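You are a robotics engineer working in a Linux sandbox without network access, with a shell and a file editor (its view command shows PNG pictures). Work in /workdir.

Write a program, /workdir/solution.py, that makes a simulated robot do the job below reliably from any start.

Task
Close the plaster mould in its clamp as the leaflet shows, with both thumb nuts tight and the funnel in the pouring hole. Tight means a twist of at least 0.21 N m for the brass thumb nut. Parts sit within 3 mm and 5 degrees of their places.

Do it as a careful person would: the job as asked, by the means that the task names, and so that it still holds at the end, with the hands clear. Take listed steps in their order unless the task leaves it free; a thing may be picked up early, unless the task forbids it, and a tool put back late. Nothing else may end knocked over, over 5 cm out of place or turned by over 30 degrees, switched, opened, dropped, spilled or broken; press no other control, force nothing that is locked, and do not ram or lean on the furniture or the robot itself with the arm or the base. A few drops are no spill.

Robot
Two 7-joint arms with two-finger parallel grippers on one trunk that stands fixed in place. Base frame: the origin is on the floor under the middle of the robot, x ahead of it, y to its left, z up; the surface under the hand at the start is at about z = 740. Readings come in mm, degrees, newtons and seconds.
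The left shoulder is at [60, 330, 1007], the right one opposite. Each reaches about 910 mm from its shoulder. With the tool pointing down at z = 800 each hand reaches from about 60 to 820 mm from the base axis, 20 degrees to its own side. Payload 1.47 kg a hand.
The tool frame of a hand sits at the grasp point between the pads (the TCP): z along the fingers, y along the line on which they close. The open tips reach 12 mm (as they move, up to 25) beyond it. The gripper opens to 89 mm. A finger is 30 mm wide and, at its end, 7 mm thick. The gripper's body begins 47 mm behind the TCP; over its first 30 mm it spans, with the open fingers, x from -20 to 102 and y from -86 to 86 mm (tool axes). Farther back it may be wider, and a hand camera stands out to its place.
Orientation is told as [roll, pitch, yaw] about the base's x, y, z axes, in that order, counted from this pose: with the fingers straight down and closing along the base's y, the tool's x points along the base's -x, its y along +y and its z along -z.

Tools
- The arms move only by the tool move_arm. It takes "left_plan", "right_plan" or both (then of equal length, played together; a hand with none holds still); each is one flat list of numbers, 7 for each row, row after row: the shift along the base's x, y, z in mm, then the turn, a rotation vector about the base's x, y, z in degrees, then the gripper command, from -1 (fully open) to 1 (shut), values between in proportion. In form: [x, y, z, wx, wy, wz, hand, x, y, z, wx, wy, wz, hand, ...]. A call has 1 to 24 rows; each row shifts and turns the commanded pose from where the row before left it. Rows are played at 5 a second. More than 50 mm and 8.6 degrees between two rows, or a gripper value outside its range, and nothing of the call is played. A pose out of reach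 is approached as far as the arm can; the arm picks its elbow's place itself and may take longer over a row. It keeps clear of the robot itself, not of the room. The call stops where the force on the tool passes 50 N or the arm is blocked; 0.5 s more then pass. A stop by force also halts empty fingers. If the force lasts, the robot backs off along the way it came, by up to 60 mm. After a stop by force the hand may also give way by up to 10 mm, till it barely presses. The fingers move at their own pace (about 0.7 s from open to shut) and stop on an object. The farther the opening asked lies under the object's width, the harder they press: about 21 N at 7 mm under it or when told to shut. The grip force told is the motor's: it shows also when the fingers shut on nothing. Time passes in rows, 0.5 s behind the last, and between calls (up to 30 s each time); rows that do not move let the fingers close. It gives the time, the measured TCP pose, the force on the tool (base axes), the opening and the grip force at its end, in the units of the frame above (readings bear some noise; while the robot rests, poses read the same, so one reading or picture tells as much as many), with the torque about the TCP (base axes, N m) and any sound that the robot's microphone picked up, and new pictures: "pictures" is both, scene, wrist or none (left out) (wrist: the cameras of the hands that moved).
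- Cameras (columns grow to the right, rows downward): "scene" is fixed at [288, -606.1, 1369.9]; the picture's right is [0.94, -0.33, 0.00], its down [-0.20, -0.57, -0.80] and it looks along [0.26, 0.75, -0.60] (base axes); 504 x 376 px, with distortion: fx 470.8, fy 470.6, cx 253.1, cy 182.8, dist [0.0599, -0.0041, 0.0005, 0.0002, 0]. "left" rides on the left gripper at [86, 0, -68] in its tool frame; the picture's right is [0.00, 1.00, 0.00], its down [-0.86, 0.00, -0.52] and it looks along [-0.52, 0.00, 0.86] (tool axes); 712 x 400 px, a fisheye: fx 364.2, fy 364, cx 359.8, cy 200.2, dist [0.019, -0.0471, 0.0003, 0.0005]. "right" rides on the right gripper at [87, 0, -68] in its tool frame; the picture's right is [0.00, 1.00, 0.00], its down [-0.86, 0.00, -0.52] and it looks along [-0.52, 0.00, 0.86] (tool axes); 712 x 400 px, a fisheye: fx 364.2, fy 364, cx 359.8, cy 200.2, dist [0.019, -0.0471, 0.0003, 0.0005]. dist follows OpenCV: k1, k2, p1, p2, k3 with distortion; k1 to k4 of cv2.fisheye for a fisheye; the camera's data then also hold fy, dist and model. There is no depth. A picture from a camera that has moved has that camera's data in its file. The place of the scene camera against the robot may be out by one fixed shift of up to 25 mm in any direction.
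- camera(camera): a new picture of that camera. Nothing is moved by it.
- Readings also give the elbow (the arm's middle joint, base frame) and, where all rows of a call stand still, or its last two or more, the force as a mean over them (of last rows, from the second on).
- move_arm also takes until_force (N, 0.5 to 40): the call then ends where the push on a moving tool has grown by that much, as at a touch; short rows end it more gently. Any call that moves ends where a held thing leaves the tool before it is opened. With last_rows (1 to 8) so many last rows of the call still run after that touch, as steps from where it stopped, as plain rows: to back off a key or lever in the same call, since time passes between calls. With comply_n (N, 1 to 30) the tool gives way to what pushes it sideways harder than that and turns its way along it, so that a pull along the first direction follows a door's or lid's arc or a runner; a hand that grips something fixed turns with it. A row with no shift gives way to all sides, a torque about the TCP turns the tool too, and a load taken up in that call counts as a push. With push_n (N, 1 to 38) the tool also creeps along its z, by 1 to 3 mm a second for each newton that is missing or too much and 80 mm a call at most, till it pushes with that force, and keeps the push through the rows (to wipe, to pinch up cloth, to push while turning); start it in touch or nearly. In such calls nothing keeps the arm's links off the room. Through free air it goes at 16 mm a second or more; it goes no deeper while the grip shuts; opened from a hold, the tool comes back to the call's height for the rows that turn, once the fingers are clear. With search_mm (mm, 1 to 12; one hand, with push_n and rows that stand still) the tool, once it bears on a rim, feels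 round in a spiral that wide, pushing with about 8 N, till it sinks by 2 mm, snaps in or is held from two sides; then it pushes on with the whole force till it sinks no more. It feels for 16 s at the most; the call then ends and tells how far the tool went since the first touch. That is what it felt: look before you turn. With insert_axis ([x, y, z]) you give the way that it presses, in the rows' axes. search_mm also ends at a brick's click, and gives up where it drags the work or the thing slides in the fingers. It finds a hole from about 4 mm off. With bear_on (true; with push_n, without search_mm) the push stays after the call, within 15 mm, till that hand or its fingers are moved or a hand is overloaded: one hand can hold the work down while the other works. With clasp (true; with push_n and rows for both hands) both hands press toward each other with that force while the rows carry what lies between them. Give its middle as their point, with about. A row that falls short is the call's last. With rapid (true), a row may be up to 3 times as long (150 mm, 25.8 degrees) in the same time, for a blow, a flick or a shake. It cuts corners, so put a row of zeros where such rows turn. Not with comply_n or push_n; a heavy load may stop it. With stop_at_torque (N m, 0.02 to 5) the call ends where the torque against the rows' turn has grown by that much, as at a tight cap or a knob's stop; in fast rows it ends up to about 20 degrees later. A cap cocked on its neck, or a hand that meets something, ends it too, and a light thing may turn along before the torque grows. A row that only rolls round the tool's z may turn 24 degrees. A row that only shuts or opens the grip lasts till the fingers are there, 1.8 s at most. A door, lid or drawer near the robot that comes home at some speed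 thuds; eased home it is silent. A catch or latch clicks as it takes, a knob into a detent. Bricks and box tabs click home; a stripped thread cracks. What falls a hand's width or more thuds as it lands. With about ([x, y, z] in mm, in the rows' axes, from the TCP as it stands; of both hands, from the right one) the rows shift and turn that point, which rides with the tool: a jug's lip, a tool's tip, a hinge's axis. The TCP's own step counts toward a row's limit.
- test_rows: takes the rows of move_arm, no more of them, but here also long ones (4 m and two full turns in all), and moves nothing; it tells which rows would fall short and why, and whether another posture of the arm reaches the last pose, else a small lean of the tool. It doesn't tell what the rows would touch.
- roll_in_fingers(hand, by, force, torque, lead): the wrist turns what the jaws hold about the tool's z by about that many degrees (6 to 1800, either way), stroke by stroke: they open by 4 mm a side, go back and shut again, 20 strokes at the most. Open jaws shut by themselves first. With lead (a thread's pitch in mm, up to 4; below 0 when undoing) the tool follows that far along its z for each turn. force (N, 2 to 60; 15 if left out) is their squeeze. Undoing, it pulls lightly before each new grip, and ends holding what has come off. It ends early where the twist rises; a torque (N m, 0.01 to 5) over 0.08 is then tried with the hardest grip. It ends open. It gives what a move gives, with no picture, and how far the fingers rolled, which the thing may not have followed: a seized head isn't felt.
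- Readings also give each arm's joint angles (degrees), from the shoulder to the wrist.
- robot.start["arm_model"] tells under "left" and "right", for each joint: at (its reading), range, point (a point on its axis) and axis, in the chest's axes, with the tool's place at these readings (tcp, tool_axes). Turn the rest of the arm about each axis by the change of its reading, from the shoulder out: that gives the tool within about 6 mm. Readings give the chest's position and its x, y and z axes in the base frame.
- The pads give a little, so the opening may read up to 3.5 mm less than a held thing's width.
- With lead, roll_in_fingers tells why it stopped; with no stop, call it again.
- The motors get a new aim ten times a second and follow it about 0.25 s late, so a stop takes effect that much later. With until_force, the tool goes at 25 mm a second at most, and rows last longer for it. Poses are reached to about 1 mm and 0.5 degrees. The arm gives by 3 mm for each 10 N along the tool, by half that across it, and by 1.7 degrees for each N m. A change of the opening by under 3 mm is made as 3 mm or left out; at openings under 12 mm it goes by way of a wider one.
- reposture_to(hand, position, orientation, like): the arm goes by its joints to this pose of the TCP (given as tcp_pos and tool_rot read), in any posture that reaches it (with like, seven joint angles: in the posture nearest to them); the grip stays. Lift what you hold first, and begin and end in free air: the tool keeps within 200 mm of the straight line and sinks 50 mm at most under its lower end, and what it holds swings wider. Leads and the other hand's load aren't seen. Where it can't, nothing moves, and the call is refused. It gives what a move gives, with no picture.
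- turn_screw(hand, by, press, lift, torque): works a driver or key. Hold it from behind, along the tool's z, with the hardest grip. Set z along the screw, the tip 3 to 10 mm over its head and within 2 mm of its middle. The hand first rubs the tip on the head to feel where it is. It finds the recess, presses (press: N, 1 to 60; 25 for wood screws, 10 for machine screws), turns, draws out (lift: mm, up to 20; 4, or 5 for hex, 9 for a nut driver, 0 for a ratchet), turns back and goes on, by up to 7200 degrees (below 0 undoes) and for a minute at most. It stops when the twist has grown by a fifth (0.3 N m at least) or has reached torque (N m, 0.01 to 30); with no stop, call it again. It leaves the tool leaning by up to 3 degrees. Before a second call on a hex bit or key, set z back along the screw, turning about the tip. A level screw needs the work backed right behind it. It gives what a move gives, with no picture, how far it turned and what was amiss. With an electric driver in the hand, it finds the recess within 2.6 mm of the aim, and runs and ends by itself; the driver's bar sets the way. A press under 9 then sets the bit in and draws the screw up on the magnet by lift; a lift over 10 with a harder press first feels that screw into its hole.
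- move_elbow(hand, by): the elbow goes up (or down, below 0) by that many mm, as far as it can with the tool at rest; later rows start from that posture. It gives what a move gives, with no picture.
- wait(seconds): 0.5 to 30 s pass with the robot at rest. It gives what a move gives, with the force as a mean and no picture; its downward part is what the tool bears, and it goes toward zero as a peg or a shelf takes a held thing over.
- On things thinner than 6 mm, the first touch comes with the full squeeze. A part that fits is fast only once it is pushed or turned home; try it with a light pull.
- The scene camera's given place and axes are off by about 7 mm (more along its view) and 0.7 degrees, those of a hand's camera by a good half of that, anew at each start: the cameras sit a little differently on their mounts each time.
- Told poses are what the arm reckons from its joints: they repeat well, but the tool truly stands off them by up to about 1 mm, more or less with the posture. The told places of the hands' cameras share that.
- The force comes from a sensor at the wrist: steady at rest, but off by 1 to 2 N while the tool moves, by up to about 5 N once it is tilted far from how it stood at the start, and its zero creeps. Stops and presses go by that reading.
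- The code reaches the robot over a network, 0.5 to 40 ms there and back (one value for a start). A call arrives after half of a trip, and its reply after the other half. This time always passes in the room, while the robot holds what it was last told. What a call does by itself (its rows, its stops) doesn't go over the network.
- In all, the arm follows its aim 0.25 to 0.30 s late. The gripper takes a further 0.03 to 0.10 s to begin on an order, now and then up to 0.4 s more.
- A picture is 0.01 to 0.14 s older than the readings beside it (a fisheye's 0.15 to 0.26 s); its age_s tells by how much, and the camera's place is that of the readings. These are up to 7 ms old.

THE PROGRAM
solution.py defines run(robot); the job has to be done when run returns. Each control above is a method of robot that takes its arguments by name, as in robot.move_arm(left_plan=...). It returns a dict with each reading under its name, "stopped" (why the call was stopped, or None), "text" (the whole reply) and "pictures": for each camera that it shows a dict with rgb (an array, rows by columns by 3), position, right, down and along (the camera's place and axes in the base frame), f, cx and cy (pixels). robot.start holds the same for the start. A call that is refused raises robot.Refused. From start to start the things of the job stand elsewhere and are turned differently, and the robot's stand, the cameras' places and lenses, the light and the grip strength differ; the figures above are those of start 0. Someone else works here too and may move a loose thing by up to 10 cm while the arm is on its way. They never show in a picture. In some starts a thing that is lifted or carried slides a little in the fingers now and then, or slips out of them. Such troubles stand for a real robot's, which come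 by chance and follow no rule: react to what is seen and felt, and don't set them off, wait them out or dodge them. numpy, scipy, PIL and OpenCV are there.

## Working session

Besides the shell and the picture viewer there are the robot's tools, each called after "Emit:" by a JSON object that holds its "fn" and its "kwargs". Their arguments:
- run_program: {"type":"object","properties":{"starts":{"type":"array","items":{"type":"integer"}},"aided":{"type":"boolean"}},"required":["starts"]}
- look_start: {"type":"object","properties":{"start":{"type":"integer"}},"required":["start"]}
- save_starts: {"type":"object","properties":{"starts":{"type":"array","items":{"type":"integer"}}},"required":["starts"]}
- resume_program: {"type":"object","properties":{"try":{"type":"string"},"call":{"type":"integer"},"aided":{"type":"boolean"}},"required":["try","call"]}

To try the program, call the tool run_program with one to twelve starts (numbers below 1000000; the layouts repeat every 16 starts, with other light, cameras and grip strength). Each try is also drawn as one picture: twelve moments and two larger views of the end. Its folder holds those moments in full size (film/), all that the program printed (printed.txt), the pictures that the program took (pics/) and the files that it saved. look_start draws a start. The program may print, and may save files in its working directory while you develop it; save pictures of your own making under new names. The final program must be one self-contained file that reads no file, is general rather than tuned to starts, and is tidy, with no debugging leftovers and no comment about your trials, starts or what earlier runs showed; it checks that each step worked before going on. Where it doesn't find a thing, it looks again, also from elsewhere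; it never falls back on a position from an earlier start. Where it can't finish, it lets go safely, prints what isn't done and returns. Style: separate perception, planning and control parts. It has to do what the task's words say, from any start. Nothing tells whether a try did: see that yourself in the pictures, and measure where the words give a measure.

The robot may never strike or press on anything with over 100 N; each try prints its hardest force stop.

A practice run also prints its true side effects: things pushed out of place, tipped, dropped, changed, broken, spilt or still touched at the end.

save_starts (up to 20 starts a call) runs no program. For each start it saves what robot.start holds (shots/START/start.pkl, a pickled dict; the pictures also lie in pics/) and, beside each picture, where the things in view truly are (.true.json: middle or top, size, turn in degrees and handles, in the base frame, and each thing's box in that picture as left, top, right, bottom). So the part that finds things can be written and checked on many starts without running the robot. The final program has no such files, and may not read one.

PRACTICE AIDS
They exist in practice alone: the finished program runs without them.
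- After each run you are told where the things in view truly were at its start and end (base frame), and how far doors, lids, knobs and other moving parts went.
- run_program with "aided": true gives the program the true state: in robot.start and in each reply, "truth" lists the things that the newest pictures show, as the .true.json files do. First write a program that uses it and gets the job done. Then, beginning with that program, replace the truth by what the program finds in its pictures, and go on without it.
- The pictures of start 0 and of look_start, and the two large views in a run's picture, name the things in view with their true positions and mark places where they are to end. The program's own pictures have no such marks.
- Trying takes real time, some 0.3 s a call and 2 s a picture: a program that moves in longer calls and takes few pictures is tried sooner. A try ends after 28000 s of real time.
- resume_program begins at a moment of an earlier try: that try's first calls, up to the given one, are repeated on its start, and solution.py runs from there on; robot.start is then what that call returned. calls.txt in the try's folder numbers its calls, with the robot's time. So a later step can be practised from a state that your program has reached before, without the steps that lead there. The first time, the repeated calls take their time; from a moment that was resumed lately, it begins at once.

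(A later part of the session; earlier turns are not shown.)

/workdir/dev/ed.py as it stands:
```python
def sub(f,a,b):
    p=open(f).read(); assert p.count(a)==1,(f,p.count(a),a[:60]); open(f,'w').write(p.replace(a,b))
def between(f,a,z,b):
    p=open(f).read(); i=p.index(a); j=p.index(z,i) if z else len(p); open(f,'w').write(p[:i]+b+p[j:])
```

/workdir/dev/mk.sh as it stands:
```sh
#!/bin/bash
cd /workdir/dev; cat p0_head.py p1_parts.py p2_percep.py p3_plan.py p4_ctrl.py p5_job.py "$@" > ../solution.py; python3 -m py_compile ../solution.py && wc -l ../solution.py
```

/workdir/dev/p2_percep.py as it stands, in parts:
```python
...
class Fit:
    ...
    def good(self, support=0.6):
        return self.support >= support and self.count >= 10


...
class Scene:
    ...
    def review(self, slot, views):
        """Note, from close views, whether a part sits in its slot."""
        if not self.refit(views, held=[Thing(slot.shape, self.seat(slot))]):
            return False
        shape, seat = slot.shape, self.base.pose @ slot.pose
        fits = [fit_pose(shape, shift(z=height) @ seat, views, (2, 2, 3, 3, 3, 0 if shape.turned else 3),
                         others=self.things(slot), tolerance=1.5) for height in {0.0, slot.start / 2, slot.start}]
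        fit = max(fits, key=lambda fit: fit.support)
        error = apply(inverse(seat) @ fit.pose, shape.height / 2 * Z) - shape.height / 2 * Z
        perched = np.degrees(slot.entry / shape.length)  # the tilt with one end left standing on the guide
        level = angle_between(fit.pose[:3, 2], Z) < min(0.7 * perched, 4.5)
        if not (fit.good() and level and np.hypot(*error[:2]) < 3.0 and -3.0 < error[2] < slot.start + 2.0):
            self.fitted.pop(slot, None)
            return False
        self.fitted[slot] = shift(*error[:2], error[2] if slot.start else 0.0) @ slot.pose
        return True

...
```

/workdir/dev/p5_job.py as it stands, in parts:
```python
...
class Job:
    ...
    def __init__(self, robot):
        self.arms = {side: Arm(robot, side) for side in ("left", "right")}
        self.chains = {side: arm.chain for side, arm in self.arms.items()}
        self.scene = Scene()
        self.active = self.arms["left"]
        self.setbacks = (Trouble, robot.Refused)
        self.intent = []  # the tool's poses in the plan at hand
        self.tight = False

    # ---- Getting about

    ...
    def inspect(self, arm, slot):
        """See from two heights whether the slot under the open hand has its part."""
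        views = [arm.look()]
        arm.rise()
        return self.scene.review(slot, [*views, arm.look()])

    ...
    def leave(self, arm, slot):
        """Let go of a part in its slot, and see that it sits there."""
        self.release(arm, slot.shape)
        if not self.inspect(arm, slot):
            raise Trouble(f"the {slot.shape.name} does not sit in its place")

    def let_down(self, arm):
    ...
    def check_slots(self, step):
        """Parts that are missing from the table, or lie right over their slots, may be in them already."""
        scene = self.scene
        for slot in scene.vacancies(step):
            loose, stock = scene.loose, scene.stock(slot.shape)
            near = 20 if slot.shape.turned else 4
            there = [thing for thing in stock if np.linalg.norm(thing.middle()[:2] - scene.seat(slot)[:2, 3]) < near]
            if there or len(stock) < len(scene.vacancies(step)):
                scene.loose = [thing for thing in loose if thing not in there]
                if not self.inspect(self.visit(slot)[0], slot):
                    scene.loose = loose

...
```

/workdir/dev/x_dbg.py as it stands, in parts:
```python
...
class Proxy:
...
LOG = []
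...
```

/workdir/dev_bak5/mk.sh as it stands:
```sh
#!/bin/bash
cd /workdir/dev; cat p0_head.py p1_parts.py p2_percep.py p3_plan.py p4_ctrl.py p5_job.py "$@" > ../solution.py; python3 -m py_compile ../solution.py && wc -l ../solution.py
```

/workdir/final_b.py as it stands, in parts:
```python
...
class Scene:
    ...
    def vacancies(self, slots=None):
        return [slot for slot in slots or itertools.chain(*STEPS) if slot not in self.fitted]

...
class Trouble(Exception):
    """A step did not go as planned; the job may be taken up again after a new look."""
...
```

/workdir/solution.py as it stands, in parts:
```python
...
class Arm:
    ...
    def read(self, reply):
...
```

```bash
cd /workdir/dev; python3 - <<'E'
exec(open('ed.py').read())
sub('p2_percep.py','''        if not (fit.good() and level and np.hypot(*error[:2]) < 3.0 and -3.0 < error[2] < slot.start + 2.0):
''','''        down = -3.0 < error[2] < max(slot.start + 2.0, 2.8)
        if not (fit.good() and level and down and np.hypot(*error[:2]) < 3.0):
''')
E
cat > x_over.py <<'E'

GAIN = {}
def burn(reply):
    for side, p in reply.get('pictures', {}).items():
        if side in ('left', 'right'):
            g = GAIN.setdefault(side, float(min(175 / np.median(p['rgb'][:240, 142:-142, 1]), 1.85)))
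            p['rgb'] = np.uint8(np.clip(np.float32(p['rgb']) * g, 0, 255))
    return reply
_pinit = Proxy.__init__
def pinit(self, robot):
    _pinit(self, robot); burn(self.start); LOG.append(f'gain {GAIN["left"]:.2f} {GAIN["right"]:.2f}')
    def camera(**kw):
        self.n += 1; return burn(robot.camera(**kw))
    self.camera = camera
Proxy.__init__ = pinit
PATIENCE = 4
E
./mk.sh; cp ../solution.py ../final_c.py; ./mk.sh x_dbg.py x_over.py
```

```text
1911 ../solution.py
2051 ../solution.py
```

Emit:
{"fn": "run_program", "kwargs": {"starts": [1000,1002,1004,1009,1011,1014]}}

```text
start 1000: the program ran to its end; ended at 1083 s after 572 calls; force stops 0; side effects: none; picture: runs/043_start1000/film.png
truly, at the start (base frame, mm): mould clamp base middle [504.0, -5.0, 774.0], turned 130.0 degrees; blue mould half middle [666.0, 27.0, 749.0], turned 38.0 degrees; pink mould half middle [561.0, -223.0, 749.0], turned -94.0 degrees; clamp bar middle [731.0, -202.0, 745.0], turned 52.0 degrees; brass guide pin middle [643.0, 123.0, 754.0], turned -39.0 degrees; brass guide pin middle [756.0, 217.0, 754.0], turned -56.0 degrees; small yellow funnel middle [480.0, 283.0, 760.0], turned 116.0 degrees; brass thumb nut middle [522.0, 186.0, 747.0], turned -129.0 degrees; brass thumb nut middle [654.0, -335.0, 747.0], turned -130.0 degrees; pin holder middle [685.0, 205.0, 750.0], turned -90.0 degrees; short upright panel middle [582.0, -465.0, 778.0], turned -90.0 degrees; short upright panel middle [624.0, -465.0, 778.0], turned -90.0 degrees
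truly, at the end (base frame, mm): mould clamp base middle [503.0, -5.0, 774.0], turned 130.0 degrees; blue mould half middle [504.0, -5.0, 761.0], turned -50.0 degrees; pink mould half middle [504.0, -6.0, 779.0], turned 130.0 degrees; clamp bar middle [504.0, -5.0, 793.0], turned -50.0 degrees; small yellow funnel middle [505.0, -6.0, 803.0], turned 81.0 degrees; brass thumb nut middle [462.0, 44.0, 805.0], turned 153.0 degrees; brass thumb nut middle [545.0, -54.0, 805.0], turned 124.0 degrees; short upright panel middle [582.0, -465.0, 778.0], turned -90.0 degrees; short upright panel middle [624.0, -465.0, 778.0], turned -90.0 degrees; short upright panel middle [666.0, -465.0, 778.0], turned -90.0 degrees; panel holder middle [645.0, -465.0, 748.0], turned -90.0 degrees
gain 1.85 1.77 | survey True missing [] | blue:l | pin:l | pin:l c9 t20/20 | pink:r | bar:r | nut:l | scr1090 | scr900 | !! the thumb nut does not sit in its place | survey True missing [] | nut:r c21 t20/20 STAGE[ 456. -120.] up1.0 11s | nut:r | scr1080 | scr910 | nut:l SLIDE [17. 10.  0.] t0 10s | !! the thumb nut is not where it was | survey True missing [] | scr189/0.3 | scr213/0.3 | scr114/0.3 | scr11/0.3 | funnel:l

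start 1002: the program ran to its end; ended at 1187 s after 623 calls; force stops 0; side effects: none; picture: runs/043_start1002/film.png
truly, at the start (base frame, mm): mould clamp base middle [579.0, 9.0, 774.0], turned -94.0 degrees; blue mould half middle [550.0, 208.0, 749.0], turned -99.0 degrees; pink mould half middle [427.0, 94.0, 749.0], turned -3.0 degrees; clamp bar middle [517.0, -232.0, 745.0], turned 63.0 degrees; brass guide pin middle [476.0, 147.0, 754.0], turned -136.0 degrees; brass guide pin middle [445.0, 201.0, 754.0], turned 38.0 degrees; small yellow funnel middle [421.0, -1.0, 760.0], turned -160.0 degrees; brass thumb nut middle [431.0, 185.0, 747.0], turned -133.0 degrees; brass thumb nut middle [684.0, -6.0, 747.0], turned -31.0 degrees; short upright panel middle [532.0, -465.0, 778.0], turned -90.0 degrees; pin holder middle [635.0, 205.0, 750.0], turned -90.0 degrees; short upright panel middle [574.0, -465.0, 778.0], turned -90.0 degrees; short upright panel middle [616.0, -465.0, 778.0], turned -90.0 degrees; panel holder middle [595.0, -465.0, 748.0], turned -90.0 degrees; long back panel middle [658.0, -465.0, 778.0], turned -90.0 degrees
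truly, at the end (base frame, mm): mould clamp base middle [579.0, 9.0, 774.0], turned -94.0 degrees; blue mould half middle [579.0, 9.0, 761.0], turned -94.0 degrees; pink mould half middle [580.0, 9.0, 779.0], turned 86.0 degrees; clamp bar middle [579.0, 9.0, 793.0], turned 86.0 degrees; small yellow funnel middle [580.0, 9.0, 803.0], turned -164.0 degrees; brass thumb nut middle [583.0, 73.0, 805.0], turned 170.0 degrees; brass thumb nut middle [574.0, -55.0, 805.0], turned -49.0 degrees; short upright panel middle [532.0, -465.0, 778.0], turned -90.0 degrees; short upright panel middle [574.0, -465.0, 778.0], turned -90.0 degrees; short upright panel middle [616.0, -465.0, 778.0], turned -90.0 degrees; panel holder middle [595.0, -465.0, 748.0], turned -90.0 degrees; long back panel middle [658.0, -465.0, 778.0], turned -90.0 degrees
gain 1.85 1.85 | survey True missing [] | blue:l | pin:l | pin:l c4 t10/10 | pink:l | seek [-1.8 -0.3 -0.2] | !! the pink half does not go into its place | survey True missing [] | pink:l | !! the pink half does not sit in its place | survey True missing [] | bar:r c2 | slid [-1.2 -0.   1.4 -0.  -1.3  0.1] s0.88 | nut:l | scr1090 | scr900 | nut:r | scr1080 | scr900 | scr230/0.3 | scr108/0.2 | scr10/0.3 | scr47/0.3 | scr11/0.3 | scr1/0.3 | funnel:l

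start 1004: the program ran to its end; ended at 872 s after 433 calls; force stops 0; side effects: none; picture: runs/043_start1004/film.png
truly, at the start (base frame, mm): mould clamp base middle [501.0, 16.0, 774.0], turned 9.0 degrees; blue mould half middle [415.0, 151.0, 749.0], turned -116.0 degrees; pink mould half middle [583.0, -173.0, 749.0], turned -166.0 degrees; clamp bar middle [678.0, -234.0, 745.0], turned -90.0 degrees; brass guide pin middle [704.0, 330.0, 754.0], turned 135.0 degrees; brass guide pin middle [641.0, 322.0, 754.0], turned 8.0 degrees; small yellow funnel middle [707.0, 90.0, 760.0], turned -11.0 degrees; brass thumb nut middle [389.0, -86.0, 747.0], turned 119.0 degrees; brass thumb nut middle [632.0, -5.0, 747.0], turned -157.0 degrees; pin holder middle [635.0, 205.0, 750.0], turned -90.0 degrees; fresh square cast middle [810.0, 400.0, 746.0], turned 178.0 degrees
truly, at the end (base frame, mm): mould clamp base middle [501.0, 17.0, 774.0], turned 9.0 degrees; blue mould half middle [502.0, 16.0, 761.0], turned 9.0 degrees; pink mould half middle [502.0, 16.0, 779.0], turned -171.0 degrees; clamp bar middle [502.0, 16.0, 793.0], turned -171.0 degrees; small yellow funnel middle [502.0, 16.0, 803.0], turned -1.0 degrees; brass thumb nut middle [564.0, 27.0, 805.0], turned 72.0 degrees; brass thumb nut middle [438.0, 6.0, 805.0], turned -162.0 degrees; short upright panel middle [532.0, -465.0, 778.0], turned -90.0 degrees; short upright panel middle [574.0, -465.0, 778.0], turned -90.0 degrees; short upright panel middle [616.0, -465.0, 778.0], turned -90.0 degrees; panel holder middle [595.0, -465.0, 748.0], turned -90.0 degrees; long back panel middle [658.0, -465.0, 778.0], turned -90.0 degrees
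gain 1.85 1.85 | survey True missing [] | blue:l | pin:l | pin:l | pink:r | bar:r | nut:l | scr1070 | scr930 | nut:r | scr1080 | scr900 | scr232/0.3 | scr172/0.3 | scr184/0.3 | scr11/0.3 | funnel:l

start 1009: the program ran to its end; ended at 1002 s after 520 calls; force stops 0; side effects: none; picture: runs/043_start1009/film.png
truly, at the start (base frame, mm): mould clamp base middle [464.0, 42.0, 774.0], turned -166.0 degrees; blue mould half middle [521.0, 185.0, 749.0], turned 162.0 degrees; pink mould half middle [610.0, -118.0, 749.0], turned 92.0 degrees; clamp bar middle [716.0, -19.0, 745.0], turned -75.0 degrees; brass guide pin middle [672.0, 297.0, 754.0], turned 110.0 degrees; brass guide pin middle [749.0, 95.0, 754.0], turned -152.0 degrees; small yellow funnel middle [598.0, 327.0, 760.0], turned -126.0 degrees; brass thumb nut middle [642.0, 79.0, 747.0], turned 77.0 degrees; brass thumb nut middle [595.0, -274.0, 747.0], turned 12.0 degrees; pin holder middle [635.0, 205.0, 750.0], turned -90.0 degrees; short upright panel middle [532.0, -465.0, 778.0], turned -90.0 degrees; short upright panel middle [574.0, -465.0, 778.0], turned -90.0 degrees; short upright panel middle [616.0, -465.0, 778.0], turned -90.0 degrees
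truly, at the end (base frame, mm): mould clamp base middle [465.0, 41.0, 774.0], turned -166.0 degrees; blue mould half middle [464.0, 41.0, 761.0], turned -166.0 degrees; pink mould half middle [465.0, 42.0, 779.0], turned 14.0 degrees; clamp bar middle [466.0, 42.0, 793.0], turned 14.0 degrees; small yellow funnel middle [466.0, 41.0, 803.0], turned -159.0 degrees; brass thumb nut middle [527.0, 57.0, 805.0], turned 17.0 degrees; brass thumb nut middle [403.0, 26.0, 805.0], turned -2.0 degrees; short upright panel middle [532.0, -465.0, 778.0], turned -90.0 degrees; short upright panel middle [574.0, -465.0, 778.0], turned -90.0 degrees; short upright panel middle [616.0, -465.0, 778.0], turned -90.0 degrees; panel holder middle [595.0, -465.0, 748.0], turned -90.0 degrees; long back panel middle [658.0, -465.0, 778.0], turned -90.0 degrees
gain 1.85 1.85 | survey True missing [] | blue:l | pin:l c5 t10/10 | pin:l c8 t20/20 | pink:r | bar:l c4 t10/10 | slid [-0.5 -0.   1.   0.  -1.3 -0.1] s0.72 | nut:l | scr1090 | scr900 | nut:r | !! the thumb nut is not between the fingers | survey True missing [] | nut:r c20 t20/20 STAGE[528. -48.] up1.0 | nut:r | scr1030 | scr900 | scr86 | scr230/0.3 | scr158/0.3 | scr20/0.3 | scr10/0.3 | funnel:l

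start 1011: the program ran to its end; ended at 1158 s after 600 calls; force stops 0; side effects: none; picture: runs/043_start1011/film.png
truly, at the start (base frame, mm): mould clamp base middle [575.0, -60.0, 774.0], turned -90.0 degrees; blue mould half middle [348.0, 7.0, 749.0], turned 60.0 degrees; pink mould half middle [383.0, -154.0, 749.0], turned -66.0 degrees; clamp bar middle [544.0, -269.0, 745.0], turned 95.0 degrees; brass guide pin middle [721.0, -49.0, 754.0], turned 137.0 degrees; brass guide pin middle [635.0, 259.0, 745.0], turned -106.0 degrees; small yellow funnel middle [437.0, 7.0, 760.0], turned 70.0 degrees; brass thumb nut middle [757.0, -337.0, 747.0], turned -32.0 degrees; brass thumb nut middle [718.0, 193.0, 747.0], turned -121.0 degrees; pin holder middle [576.0, 192.0, 750.0], turned -98.0 degrees; short upright panel middle [532.0, -515.0, 778.0], turned -90.0 degrees
truly, at the end (base frame, mm): mould clamp base middle [575.0, -60.0, 774.0], turned -90.0 degrees; blue mould half middle [575.0, -60.0, 761.0], turned 90.0 degrees; pink mould half middle [575.0, -60.0, 779.0], turned -90.0 degrees; clamp bar middle [576.0, -60.0, 793.0], turned -90.0 degrees; small yellow funnel middle [576.0, -60.0, 803.0], turned 68.0 degrees; brass thumb nut middle [574.0, -124.0, 805.0], turned 73.0 degrees; brass thumb nut middle [575.0, 4.0, 805.0], turned 145.0 degrees; short upright panel middle [532.0, -515.0, 778.0], turned -90.0 degrees; short upright panel middle [574.0, -515.0, 778.0], turned -90.0 degrees; short upright panel middle [616.0, -515.0, 778.0], turned -90.0 degrees; panel holder middle [595.0, -515.0, 748.0], turned -90.0 degrees; pin holder middle [576.0, 192.0, 750.0], turned -98.0 degrees; long back panel middle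 [658.0, -515.0, 778.0], turned -90.0 degrees
gain 1.85 1.68 | survey True missing [] | blue:r | pin:r c3 t10/10 | pin:l c29 STAGE[672.  28.] up-0.0 5s | pin:l c29 t56/34 STAGE[528.  72.] up1.0 | pin:l | pink:r | !! the pink half does not sit in its place | survey True missing ['pink'] | bar:r | nut:l | scr1080 | scr900 | nut:r | scr1050 | scr930 | scr244/0.3 | scr405/0.3 | scr37/0.3 | scr1/0.3 | funnel:r | !! the funnel does not sit in its place | survey True missing []

start 1014: the program ran to its end; ended at 965 s after 500 calls; force stops 0; side effects: none; picture: runs/043_start1014/film.png
truly, at the start (base frame, mm): mould clamp base middle [562.0, 17.0, 774.0], turned -114.0 degrees; blue mould half middle [397.0, 142.0, 749.0], turned -61.0 degrees; pink mould half middle [425.0, -247.0, 749.0], turned 160.0 degrees; clamp bar middle [679.0, -226.0, 745.0], turned -6.0 degrees; brass guide pin middle [459.0, 230.0, 754.0], turned 162.0 degrees; brass guide pin middle [714.0, 98.0, 754.0], turned 62.0 degrees; small yellow funnel middle [557.0, 245.0, 760.0], turned 69.0 degrees; brass thumb nut middle [686.0, -64.0, 747.0], turned -146.0 degrees; brass thumb nut middle [386.0, 26.0, 747.0], turned 52.0 degrees; pin holder middle [635.0, 255.0, 750.0], turned -90.0 degrees; mould leaflet middle [863.0, 99.0, 873.0], turned -95.0 degrees
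truly, at the end (base frame, mm): mould clamp base middle [561.0, 17.0, 774.0], turned -113.0 degrees; blue mould half middle [562.0, 17.0, 761.0], turned -113.0 degrees; pink mould half middle [562.0, 16.0, 779.0], turned -113.0 degrees; clamp bar middle [562.0, 16.0, 793.0], turned -113.0 degrees; small yellow funnel middle [563.0, 16.0, 803.0], turned 46.0 degrees; brass thumb nut middle [536.0, -42.0, 805.0], turned -162.0 degrees; brass thumb nut middle [587.0, 76.0, 805.0], turned 21.0 degrees; short upright panel middle [532.0, -415.0, 778.0], turned -90.0 degrees; short upright panel middle [574.0, -415.0, 778.0], turned -90.0 degrees; short upright panel middle [616.0, -415.0, 778.0], turned -90.0 degrees; panel holder middle [595.0, -415.0, 748.0], turned -90.0 degrees; long back panel middle [658.0, -415.0, 778.0], turned -90.0 degrees; pin holder middle [635.0, 255.0, 750.0], turned -90.0 degrees
gain 1.85 1.80 | survey True missing [] | blue:l | slid [-0.2 -0.   4.9 -0.   1.2  0.2] s0.88 | slid [ 0.  -0.   2.5 -0.  -0.2  0. ] s0.93 | pin:l | pin:l | pink:r | slid [-0.9  0.1  0.8 -0.  -0.8  0.2] s0.92 | !! the pink half does not sit in its place | survey True missing [] | bar:r | slid [-0.5 -0.   0.8  0.  -1.  -0.1] s0.92 | nut:l | scr1090 | scr900 | nut:r | scr1090 | scr900 | scr256/0.3 | scr115/0.26 | scr21/0.3 | scr36/0.3 | funnel:l
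```

```bash
cd /workdir/runs; grep -B3 -A26 'nut does not sit' 043_start1000/log.txt | cut -c1-150;  grep -B1 -A22 'SLIDE' 043_start1000/log.txt | cut -c1-150; for s in 1002 1011 1014; do grep -B2 'does not sit' 043_start$s/log.txt | grep -v Setback | cut -c1-150; done; grep -B14 'does not go' 043_start1002/log.txt | head -15 | cut -c1-150
```

```text
   [306] f067_nut rest d=[ 0.17  0.22 -0.04 -3.05 -2.83  0.  ] s=0.56 n=148
   [306] f068_nut rest d=[-0.22  0.46 -2.87 -3.24 -2.56 -0.  ] s=0.55 n=145
   [306] f069_nut rest d=[-0.72  0.74  1.98  0.78  0.89  0.  ] s=0.27 n=73
[306] !! the thumb nut does not sit in its place
Setback: the thumb nut does not sit in its place.
   [351] f070_base rest d=[-0.08  0.14 -1.48 -0.   -0.    0.05] s=0.99 n=666
[351] survey True missing []
       pin holder [683.6 204.5 750.5] yaw 90 up 1.00
       funnel [479.5 281.2 760.5] yaw 0 up 1.00
       thumb nut [ 653.1 -336.   747.5] yaw 0 up 1.00
       thumb nut [486.1  69.4 748.9] yaw 122 up -0.87
STATE 351
[351] nut:r c21 t20/20 STAGE[ 456. -120.] up1.0 11s
   [356] f071_nut rest d=[0.13 0.06 0.   0.   0.   0.  ] s=0.86 n=119
   settle (0.1 -0.4 -0.1 0.3)
   feel False [ 0.08 -0.06 -0.53 -0.    0.   -0.3 ] [0.0, 0.5, 0.3]
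   [360] f072_nut rest d=[1.22 3.18 1.6  0.   0.   0.  ] s=0.72 n=92
   [360] f073_nut rest d=[0.26 0.2  0.45 0.   0.   0.  ] s=0.76 n=202
   settle 
   [363] f074_nut hand d=[-0.74 -0.04  0.01  0.   -0.37 -0.  ] s=0.98 n=130
   [367] f075_nut hand d=[ 0.07 -0.01  0.28 -0.    0.08  0.  ] s=0.67 n=89
   feel False [ 1.18  0.15 -0.22 -0.01  0.19 -0.1 ] [-0.1, 0.4, -0.3]
   feel True [ 1.78 -0.45  4.   -0.01  0.09 -0.1 ] [0.1, 0.4, 0.7]
STATE 371
[371] nut:r
   [376] f076_nut rest d=[-0.57  0.25  0.    0.    0.    0.  ] s=0.95 n=124
   settle (-0.2 -0.3 -0.3 0.0)
   feel False [ 0.23  0.24 -0.23  0.    0.    0.  ] [0.0, 0.0, 0.2]
   [380] f077_nut rest d=[-0.1  -0.48 -0.47  0.    0.    0.  ] s=0.96 n=134
   [380] f078_nut rest d=[-0.07 -0.38 -0.4   0.    0.    0.  ] s=0.96 n=260
   settle (-0.1 -0.4 0.8 0.0)
STATE 405
[405] nut:l SLIDE [17. 10.  0.] t0 10s
   [412] f088_nut rest d=[0. 0. 0. 0. 0. 0.] s=0.00 n=0
[412] !! the thumb nut is not where it was
Setback: the thumb nut is not where it was.
   [458] f089_base rest d=[-1.19 -0.24  0.63 -0.   -0.    0.23] s=0.98 n=641
[458] survey True missing []
       pin holder [685.2 204.  750.5] yaw 90 up 1.00
       funnel [479.1 281.6 760.5] yaw 0 up 1.00
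       thumb nut [461.   42.9 805.8] yaw 0 up 1.00
STATE 458
   [467] f090_base rest d=[ 1.22 -0.9  -0.17  0.    0.   -0.15] s=0.96 n=210
   [467] f091_nut rest d=[-1.07  0.18 -1.77 -0.81  1.78 -0.  ] s=0.99 n=266
   [467] f092_nut rest d=[-0.92  0.16 -5.15 -0.86  1.67  0.  ] s=0.99 n=266
   [467] f093_nut rest d=[-0.75  0.15 -8.51 -0.92  1.59  0.  ] s=0.99 n=266
   [471] f094_base rest d=[-0.12  0.16 -0.06 -0.   -0.    0.1 ] s=0.94 n=82
   [471] f095_nut rest d=[-0.45  0.19 -1.04 -0.58  0.58 -0.  ] s=0.99 n=134
   [471] f096_nut rest d=[-0.24  0.19 -4.37 -0.51  0.38 -0.  ] s=0.99 n=134
   [471] f097_nut rest d=[-0.01  0.17 -7.69 -0.48  0.18 -0.  ] s=0.99 n=134
   settle (-0.3 -0.3 -0.2 0.2)
   feel False [-0.49 -0.5  -0.01  0.1  -0.01 -0.12] [0.4, -0.6, 0.2]
   settle (0.1 0.6 -1.0 0.2)(0.3 -0.2 0.4 0.3)
[476] scr189/0.3
   [483] f098_base rest d=[-1.01 -0.41  1.03  0.    0.   -0.14] s=0.89 n=321
   [318] f058_base rest d=[ 0.29 -0.11  1.07 -0.   -0.   -0.14] s=0.90 n=474
   [318] f059_pink rest d=[ 0.84  0.94 -1.6  -0.54 -1.46  0.42] s=0.56 n=201
[318] !! the pink half does not sit in its place
   [283] f056_base rest d=[-0.08  0.    0.27 -0.    0.   -0.  ] s=0.95 n=416
   [283] f057_pink rest d=[-0.21  0.58 -0.35  0.5   0.8  -0.17] s=0.47 n=169
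[283] !! the pink half does not sit in its place
--
   [543] f137_base rest d=[-0.03  0.28  0.1  -0.   -0.   -0.1 ] s=0.86 n=246
   [543] f138_funnel rest d=[-1.63 -0.24 -3.19 -1.82  3.12  0.  ] s=0.86 n=223
[543] !! the funnel does not sit in its place
   [232] f046_base rest d=[-0.11  0.21  0.56 -0.   -0.   -0.04] s=0.96 n=495
   [232] f047_pink rest d=[-0.31  0.58 -0.12  0.01  1.16 -0.33] s=0.49 n=176
[232] !! the pink half does not sit in its place
   settle (-0.1 -0.0 -0.4 0.2)
   [218] f039_pink hand d=[-0.4   0.   -0.03  0.03 -0.27 -0.08] s=0.84 n=152
   [222] f040_pink hand d=[-0.64 -0.02  0.57 -0.    0.22 -0.17] s=0.83 n=150
   [222] f041_base rest d=[-0.98  1.96 -0.56  0.    0.    0.04] s=0.91 n=115
   [222] f042_blue rest d=[ 1.07 -1.7   0.   -0.   -0.   -2.22] s=0.83 n=34
   feel False [ 0.64 -0.28 -0.23 -0.02  0.24  0.01] [0.3, 0.1, -0.4]
   [225] f043_pink hand d=[ 0.06 -0.01 -0.   -0.    0.17 -0.05] s=0.83 n=150
   [225] f044_base rest d=[-0.   -0.25  0.27  0.    0.    0.15] s=0.82 n=111
   [225] f045_blue rest d=[-2.    0.22  0.    0.    0.    3.49] s=0.55 n=17
   settle (-0.6 0.2 -0.4 0.5)(-0.1 -0.2 0.0 0.3)
   feel True [ 0.55 -0.94 18.51 -0.1   0.24 -0.1 ] [-0.3, 0.2, 1.0]
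   press [ 0.4  -0.5  -0.5   0.37 -0.34 -0.  ] [-1.3, 0.4, 7.0] None
   press [-1.8  -0.3  -0.2  -0.22 -0.18  1.2 ] [1.6, -0.1, 6.3] None
[230] seek [-1.8 -0.3 -0.2]
[230] !! the pink half does not go into its place
```

```bash
cd /workdir/dev; python3 - <<'E'
exec(open('ed.py').read())
sub('p5_job.py','''        self.tight = False

    # ---- Getting''','''        self.doubtful = set()  # slots in which a part was let go but not seen to sit
        self.tight = False

    # ---- Getting''')
sub('p5_job.py','''        if not self.inspect(arm, slot):
            raise Trouble(f"the {slot.shape.name} does not sit''','''        if not self.inspect(arm, slot):
            self.doubtful.add(slot)
            raise Trouble(f"the {slot.shape.name} does not sit''')
sub('p5_job.py','''"""Parts that are missing from the table, or lie right over their slots, may be in them already."""''','''"""Look into slots that may be filled already: doubtful ones, and those whose part is missing or over them."""''')
sub('p5_job.py','''            if there or len(stock) < len(scene.vacancies(step)):
''','''            if there or slot in self.doubtful or len(stock) < len(scene.vacancies(step)):
                self.doubtful.discard(slot)
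''')
E
./mk.sh; cp ../solution.py ../final_c.py; awk 'length>120' ../solution.py; python3 -m pyflakes ../solution.py 2>/dev/null; diff ../final_b.py ../solution.py
```

```text
1914 ../solution.py
350a351
>         self.overexposed = False  # if so, the tops of pale parts burn out to white
360c361
<         """Take the colour cast from a picture that shows mostly mat."""
---
>         """Take the colour cast and the exposure from a picture that shows mostly mat."""
364a366
>         self.overexposed = np.median(middle[:, 1]) > 122
463c465,466
<     fall = -2 * ndimage.gaussian_filter1d(np.einsum("nsc,nc->ns", colours, edges[:, 6:9]), 1.6, axis=1, order=1)
---
>     tints = edges[:, 6:9] + np.multiply(LUMINANCE, view.camera.overexposed and not shape.turned)
>     fall = -2 * ndimage.gaussian_filter1d(np.einsum("nsc,nc->ns", colours, tints), 1.6, axis=1, order=1)
545a549,553
> def fit_far_off(pose, view):
>     """Fit the base in a picture whose camera may be well off its told place, also in height."""
>     return fit_resting(Thing(BASE, pose), [view], 15.0, reaches=(24, 16, 10, 6, 4, 3), tolerance=1.8)
> 
> 
547,548c555,563
<     """Correct a camera's mount from pictures of the base, whose height has to be known."""
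<     starts = {view: inverse(view.pose) @ base.pose for view in views}
---
>     """Correct a camera's mount from pictures of the base at several yaws; returns the base's pose or None.
> 
>     The base truly stands at TABLE. Where it appears in each picture gives a first guess of the mount's shift.
>     """
>     seen = [fit_far_off(Survey([view]).match(BASE, base.pose, 25)[1], view).pose for view in views]
>     design = np.vstack([np.c_[X, Y, -view.pose[:3, :3]] for view in views])
>     x, y, *error = np.linalg.lstsq(design, np.concatenate([pose[:3, 3] - TABLE * Z for pose in seen]), rcond=None)[0]
>     rough, pose = shift(*error), placed(base.pose, (x, y, TABLE))
>     starts = {view: inverse(view.pose @ rough) @ pose for view in views}
551,555c566,570
<         (8, 8, 8, 1, 1, 1, 10, 10, 0, 0.02, 0.02, 5), (24, 16, 10, 6, 4, 2, 2), tolerance=1.5)
<     fit = Fit(base.pose @ nudge(numbers[6:]), support, count)
<     if fit.good():
<         camera.correction = camera.correction @ nudge(numbers[:6])
<     return fit
---
>         (8, 8, 8, 1, 1, 1, 10, 10, 0, 0.02, 0.02, 5), (16, 10, 6, 4, 2, 2), tolerance=1.5)
>     if not Fit(pose, support, count).good(0.8):
>         return None
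>     camera.correction = camera.correction @ rough @ nudge(numbers[:6])
>     return pose @ nudge(numbers[6:])
600c615,627
< def colour_evidence(image):
---
> def burnt_evidence(view):
>     """What the pixels may be that are too bright to show their true colour."""
>     raw = cv2.morphologyEx(cv2.GaussianBlur(view.image / view.camera.gains, (0, 0), 0.8), cv2.MORPH_OPEN, disc(1))
>     white = np.minimum((raw.min(axis=2) - 232) / 10, 0.8)
>     if not view.camera.overexposed:
>         return {"any": white}
>     red, green, blue = cv2.split(raw)
>     return {"any": white, "light": white, "pink": white, "brass": white,
>             "warm": np.minimum((np.minimum(red, green) - 232) / 10, 0.8),
>             "blue": np.minimum((blue - 232) / 10, (blue - red - 25) / 15)}
> 
> 
> def colour_evidence(view):
602c629
<     red, green, blue = cv2.split(cv2.GaussianBlur(image, (0, 0), 0.8))
---
>     red, green, blue = cv2.split(cv2.GaussianBlur(view.image, (0, 0), 0.8))
614c641
<     tint = np.log(cv2.GaussianBlur(image / MAT_COLOUR + 2, (0, 0), 1.5)) @ (-1, 0, 1)
---
>     tint = np.log(cv2.GaussianBlur(view.image / MAT_COLOUR + 2, (0, 0), 1.5)) @ (-1, 0, 1)
615a643,644
>     for name, value in burnt_evidence(view).items():
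>         evidence[name] = np.maximum(evidence[name], value)
631c660
<             evidence = colour_evidence(view.image)
---
>             evidence = colour_evidence(view)
782a812,820
> def find_base(view):
>     """The bare base as it appears in one picture of a camera that need not be calibrated, or None."""
>     for _, pose in Survey([view]).candidates(BASE, shift(z=TABLE), BASE.colour)[:4]:
>         fit = fit_far_off(pose, view)
>         if fit.good(0.7):
>             return Thing(BASE, fit.pose)
>     return None
> 
> 
853c891,892
<         if not (fit.good() and level and np.hypot(*error[:2]) < 3.0 and -3.0 < error[2] < slot.start + 2.0):
---
>         down = -3.0 < error[2] < max(slot.start + 2.0, 2.8)
>         if not (fit.good() and level and down and np.hypot(*error[:2]) < 3.0):
1129a1169
>     GRAZING_COST = 20.0  # for a slant that puts the camera low, from where it judges a slot's place badly
1173c1213,1214
<         leasts = np.array([goal.cost for goal in goals]) + tilts / 7
---
>         grazing = np.maximum(-tools[:, 2, 0] - 0.4, 0) * [self.GRAZING_COST * bool(goal.slot) for goal in goals]
>         leasts = np.array([goal.cost for goal in goals]) + tilts / 7 + grazing
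1508a1550
>         self.doubtful = set()  # slots in which a part was let go but not seen to sit
1543,1545c1585,1587
<             rating, pose = Survey([arm.look()]).find(BASE)
<             if rating > LEAST_RATING:
<                 return Thing(BASE, pose)
---
>             base = find_base(arm.look())
>             if base:
>                 return base
1563c1605
<     def calibrate_arm(self, arm):
---
>     def calibrate_arm(self, arm, attempt):
1571c1613
<             self.reach(arm, arm.upright(*spot[:2], height, yaw))
---
>             self.reach(arm, arm.upright(*spot[:2], height + 15 * (attempt % 3), yaw))
1575,1576c1617,1618
<         fit = calibrate(arm.camera, views, base)
<         if not fit.good(0.85):
---
>         pose = calibrate(arm.camera, views, base)
>         if pose is None:
1579c1621
<             if np.linalg.norm((fingers.tool - fit.pose)[:2, 3]) > 30:
---
>             if np.linalg.norm((fingers.tool - pose)[:2, 3]) > 30:
1582c1624
<         self.scene.base = Thing(BASE, fit.pose)
---
>         self.scene.base = Thing(BASE, pose)
1590c1632
<                 self.calibrate_arm(arm)
---
>                 self.calibrate_arm(arm, attempt)
1714a1757
>             self.doubtful.add(slot)
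1790c1833
<         """Parts that are missing from the table, or lie right over their slots, may be in them already."""
---
>         """Look into slots that may be filled already: doubtful ones, and those whose part is missing or over them."""
1796c1839,1840
<             if there or len(stock) < len(scene.vacancies(step)):
---
>             if there or slot in self.doubtful or len(stock) < len(scene.vacancies(step)):
>                 self.doubtful.discard(slot)
```

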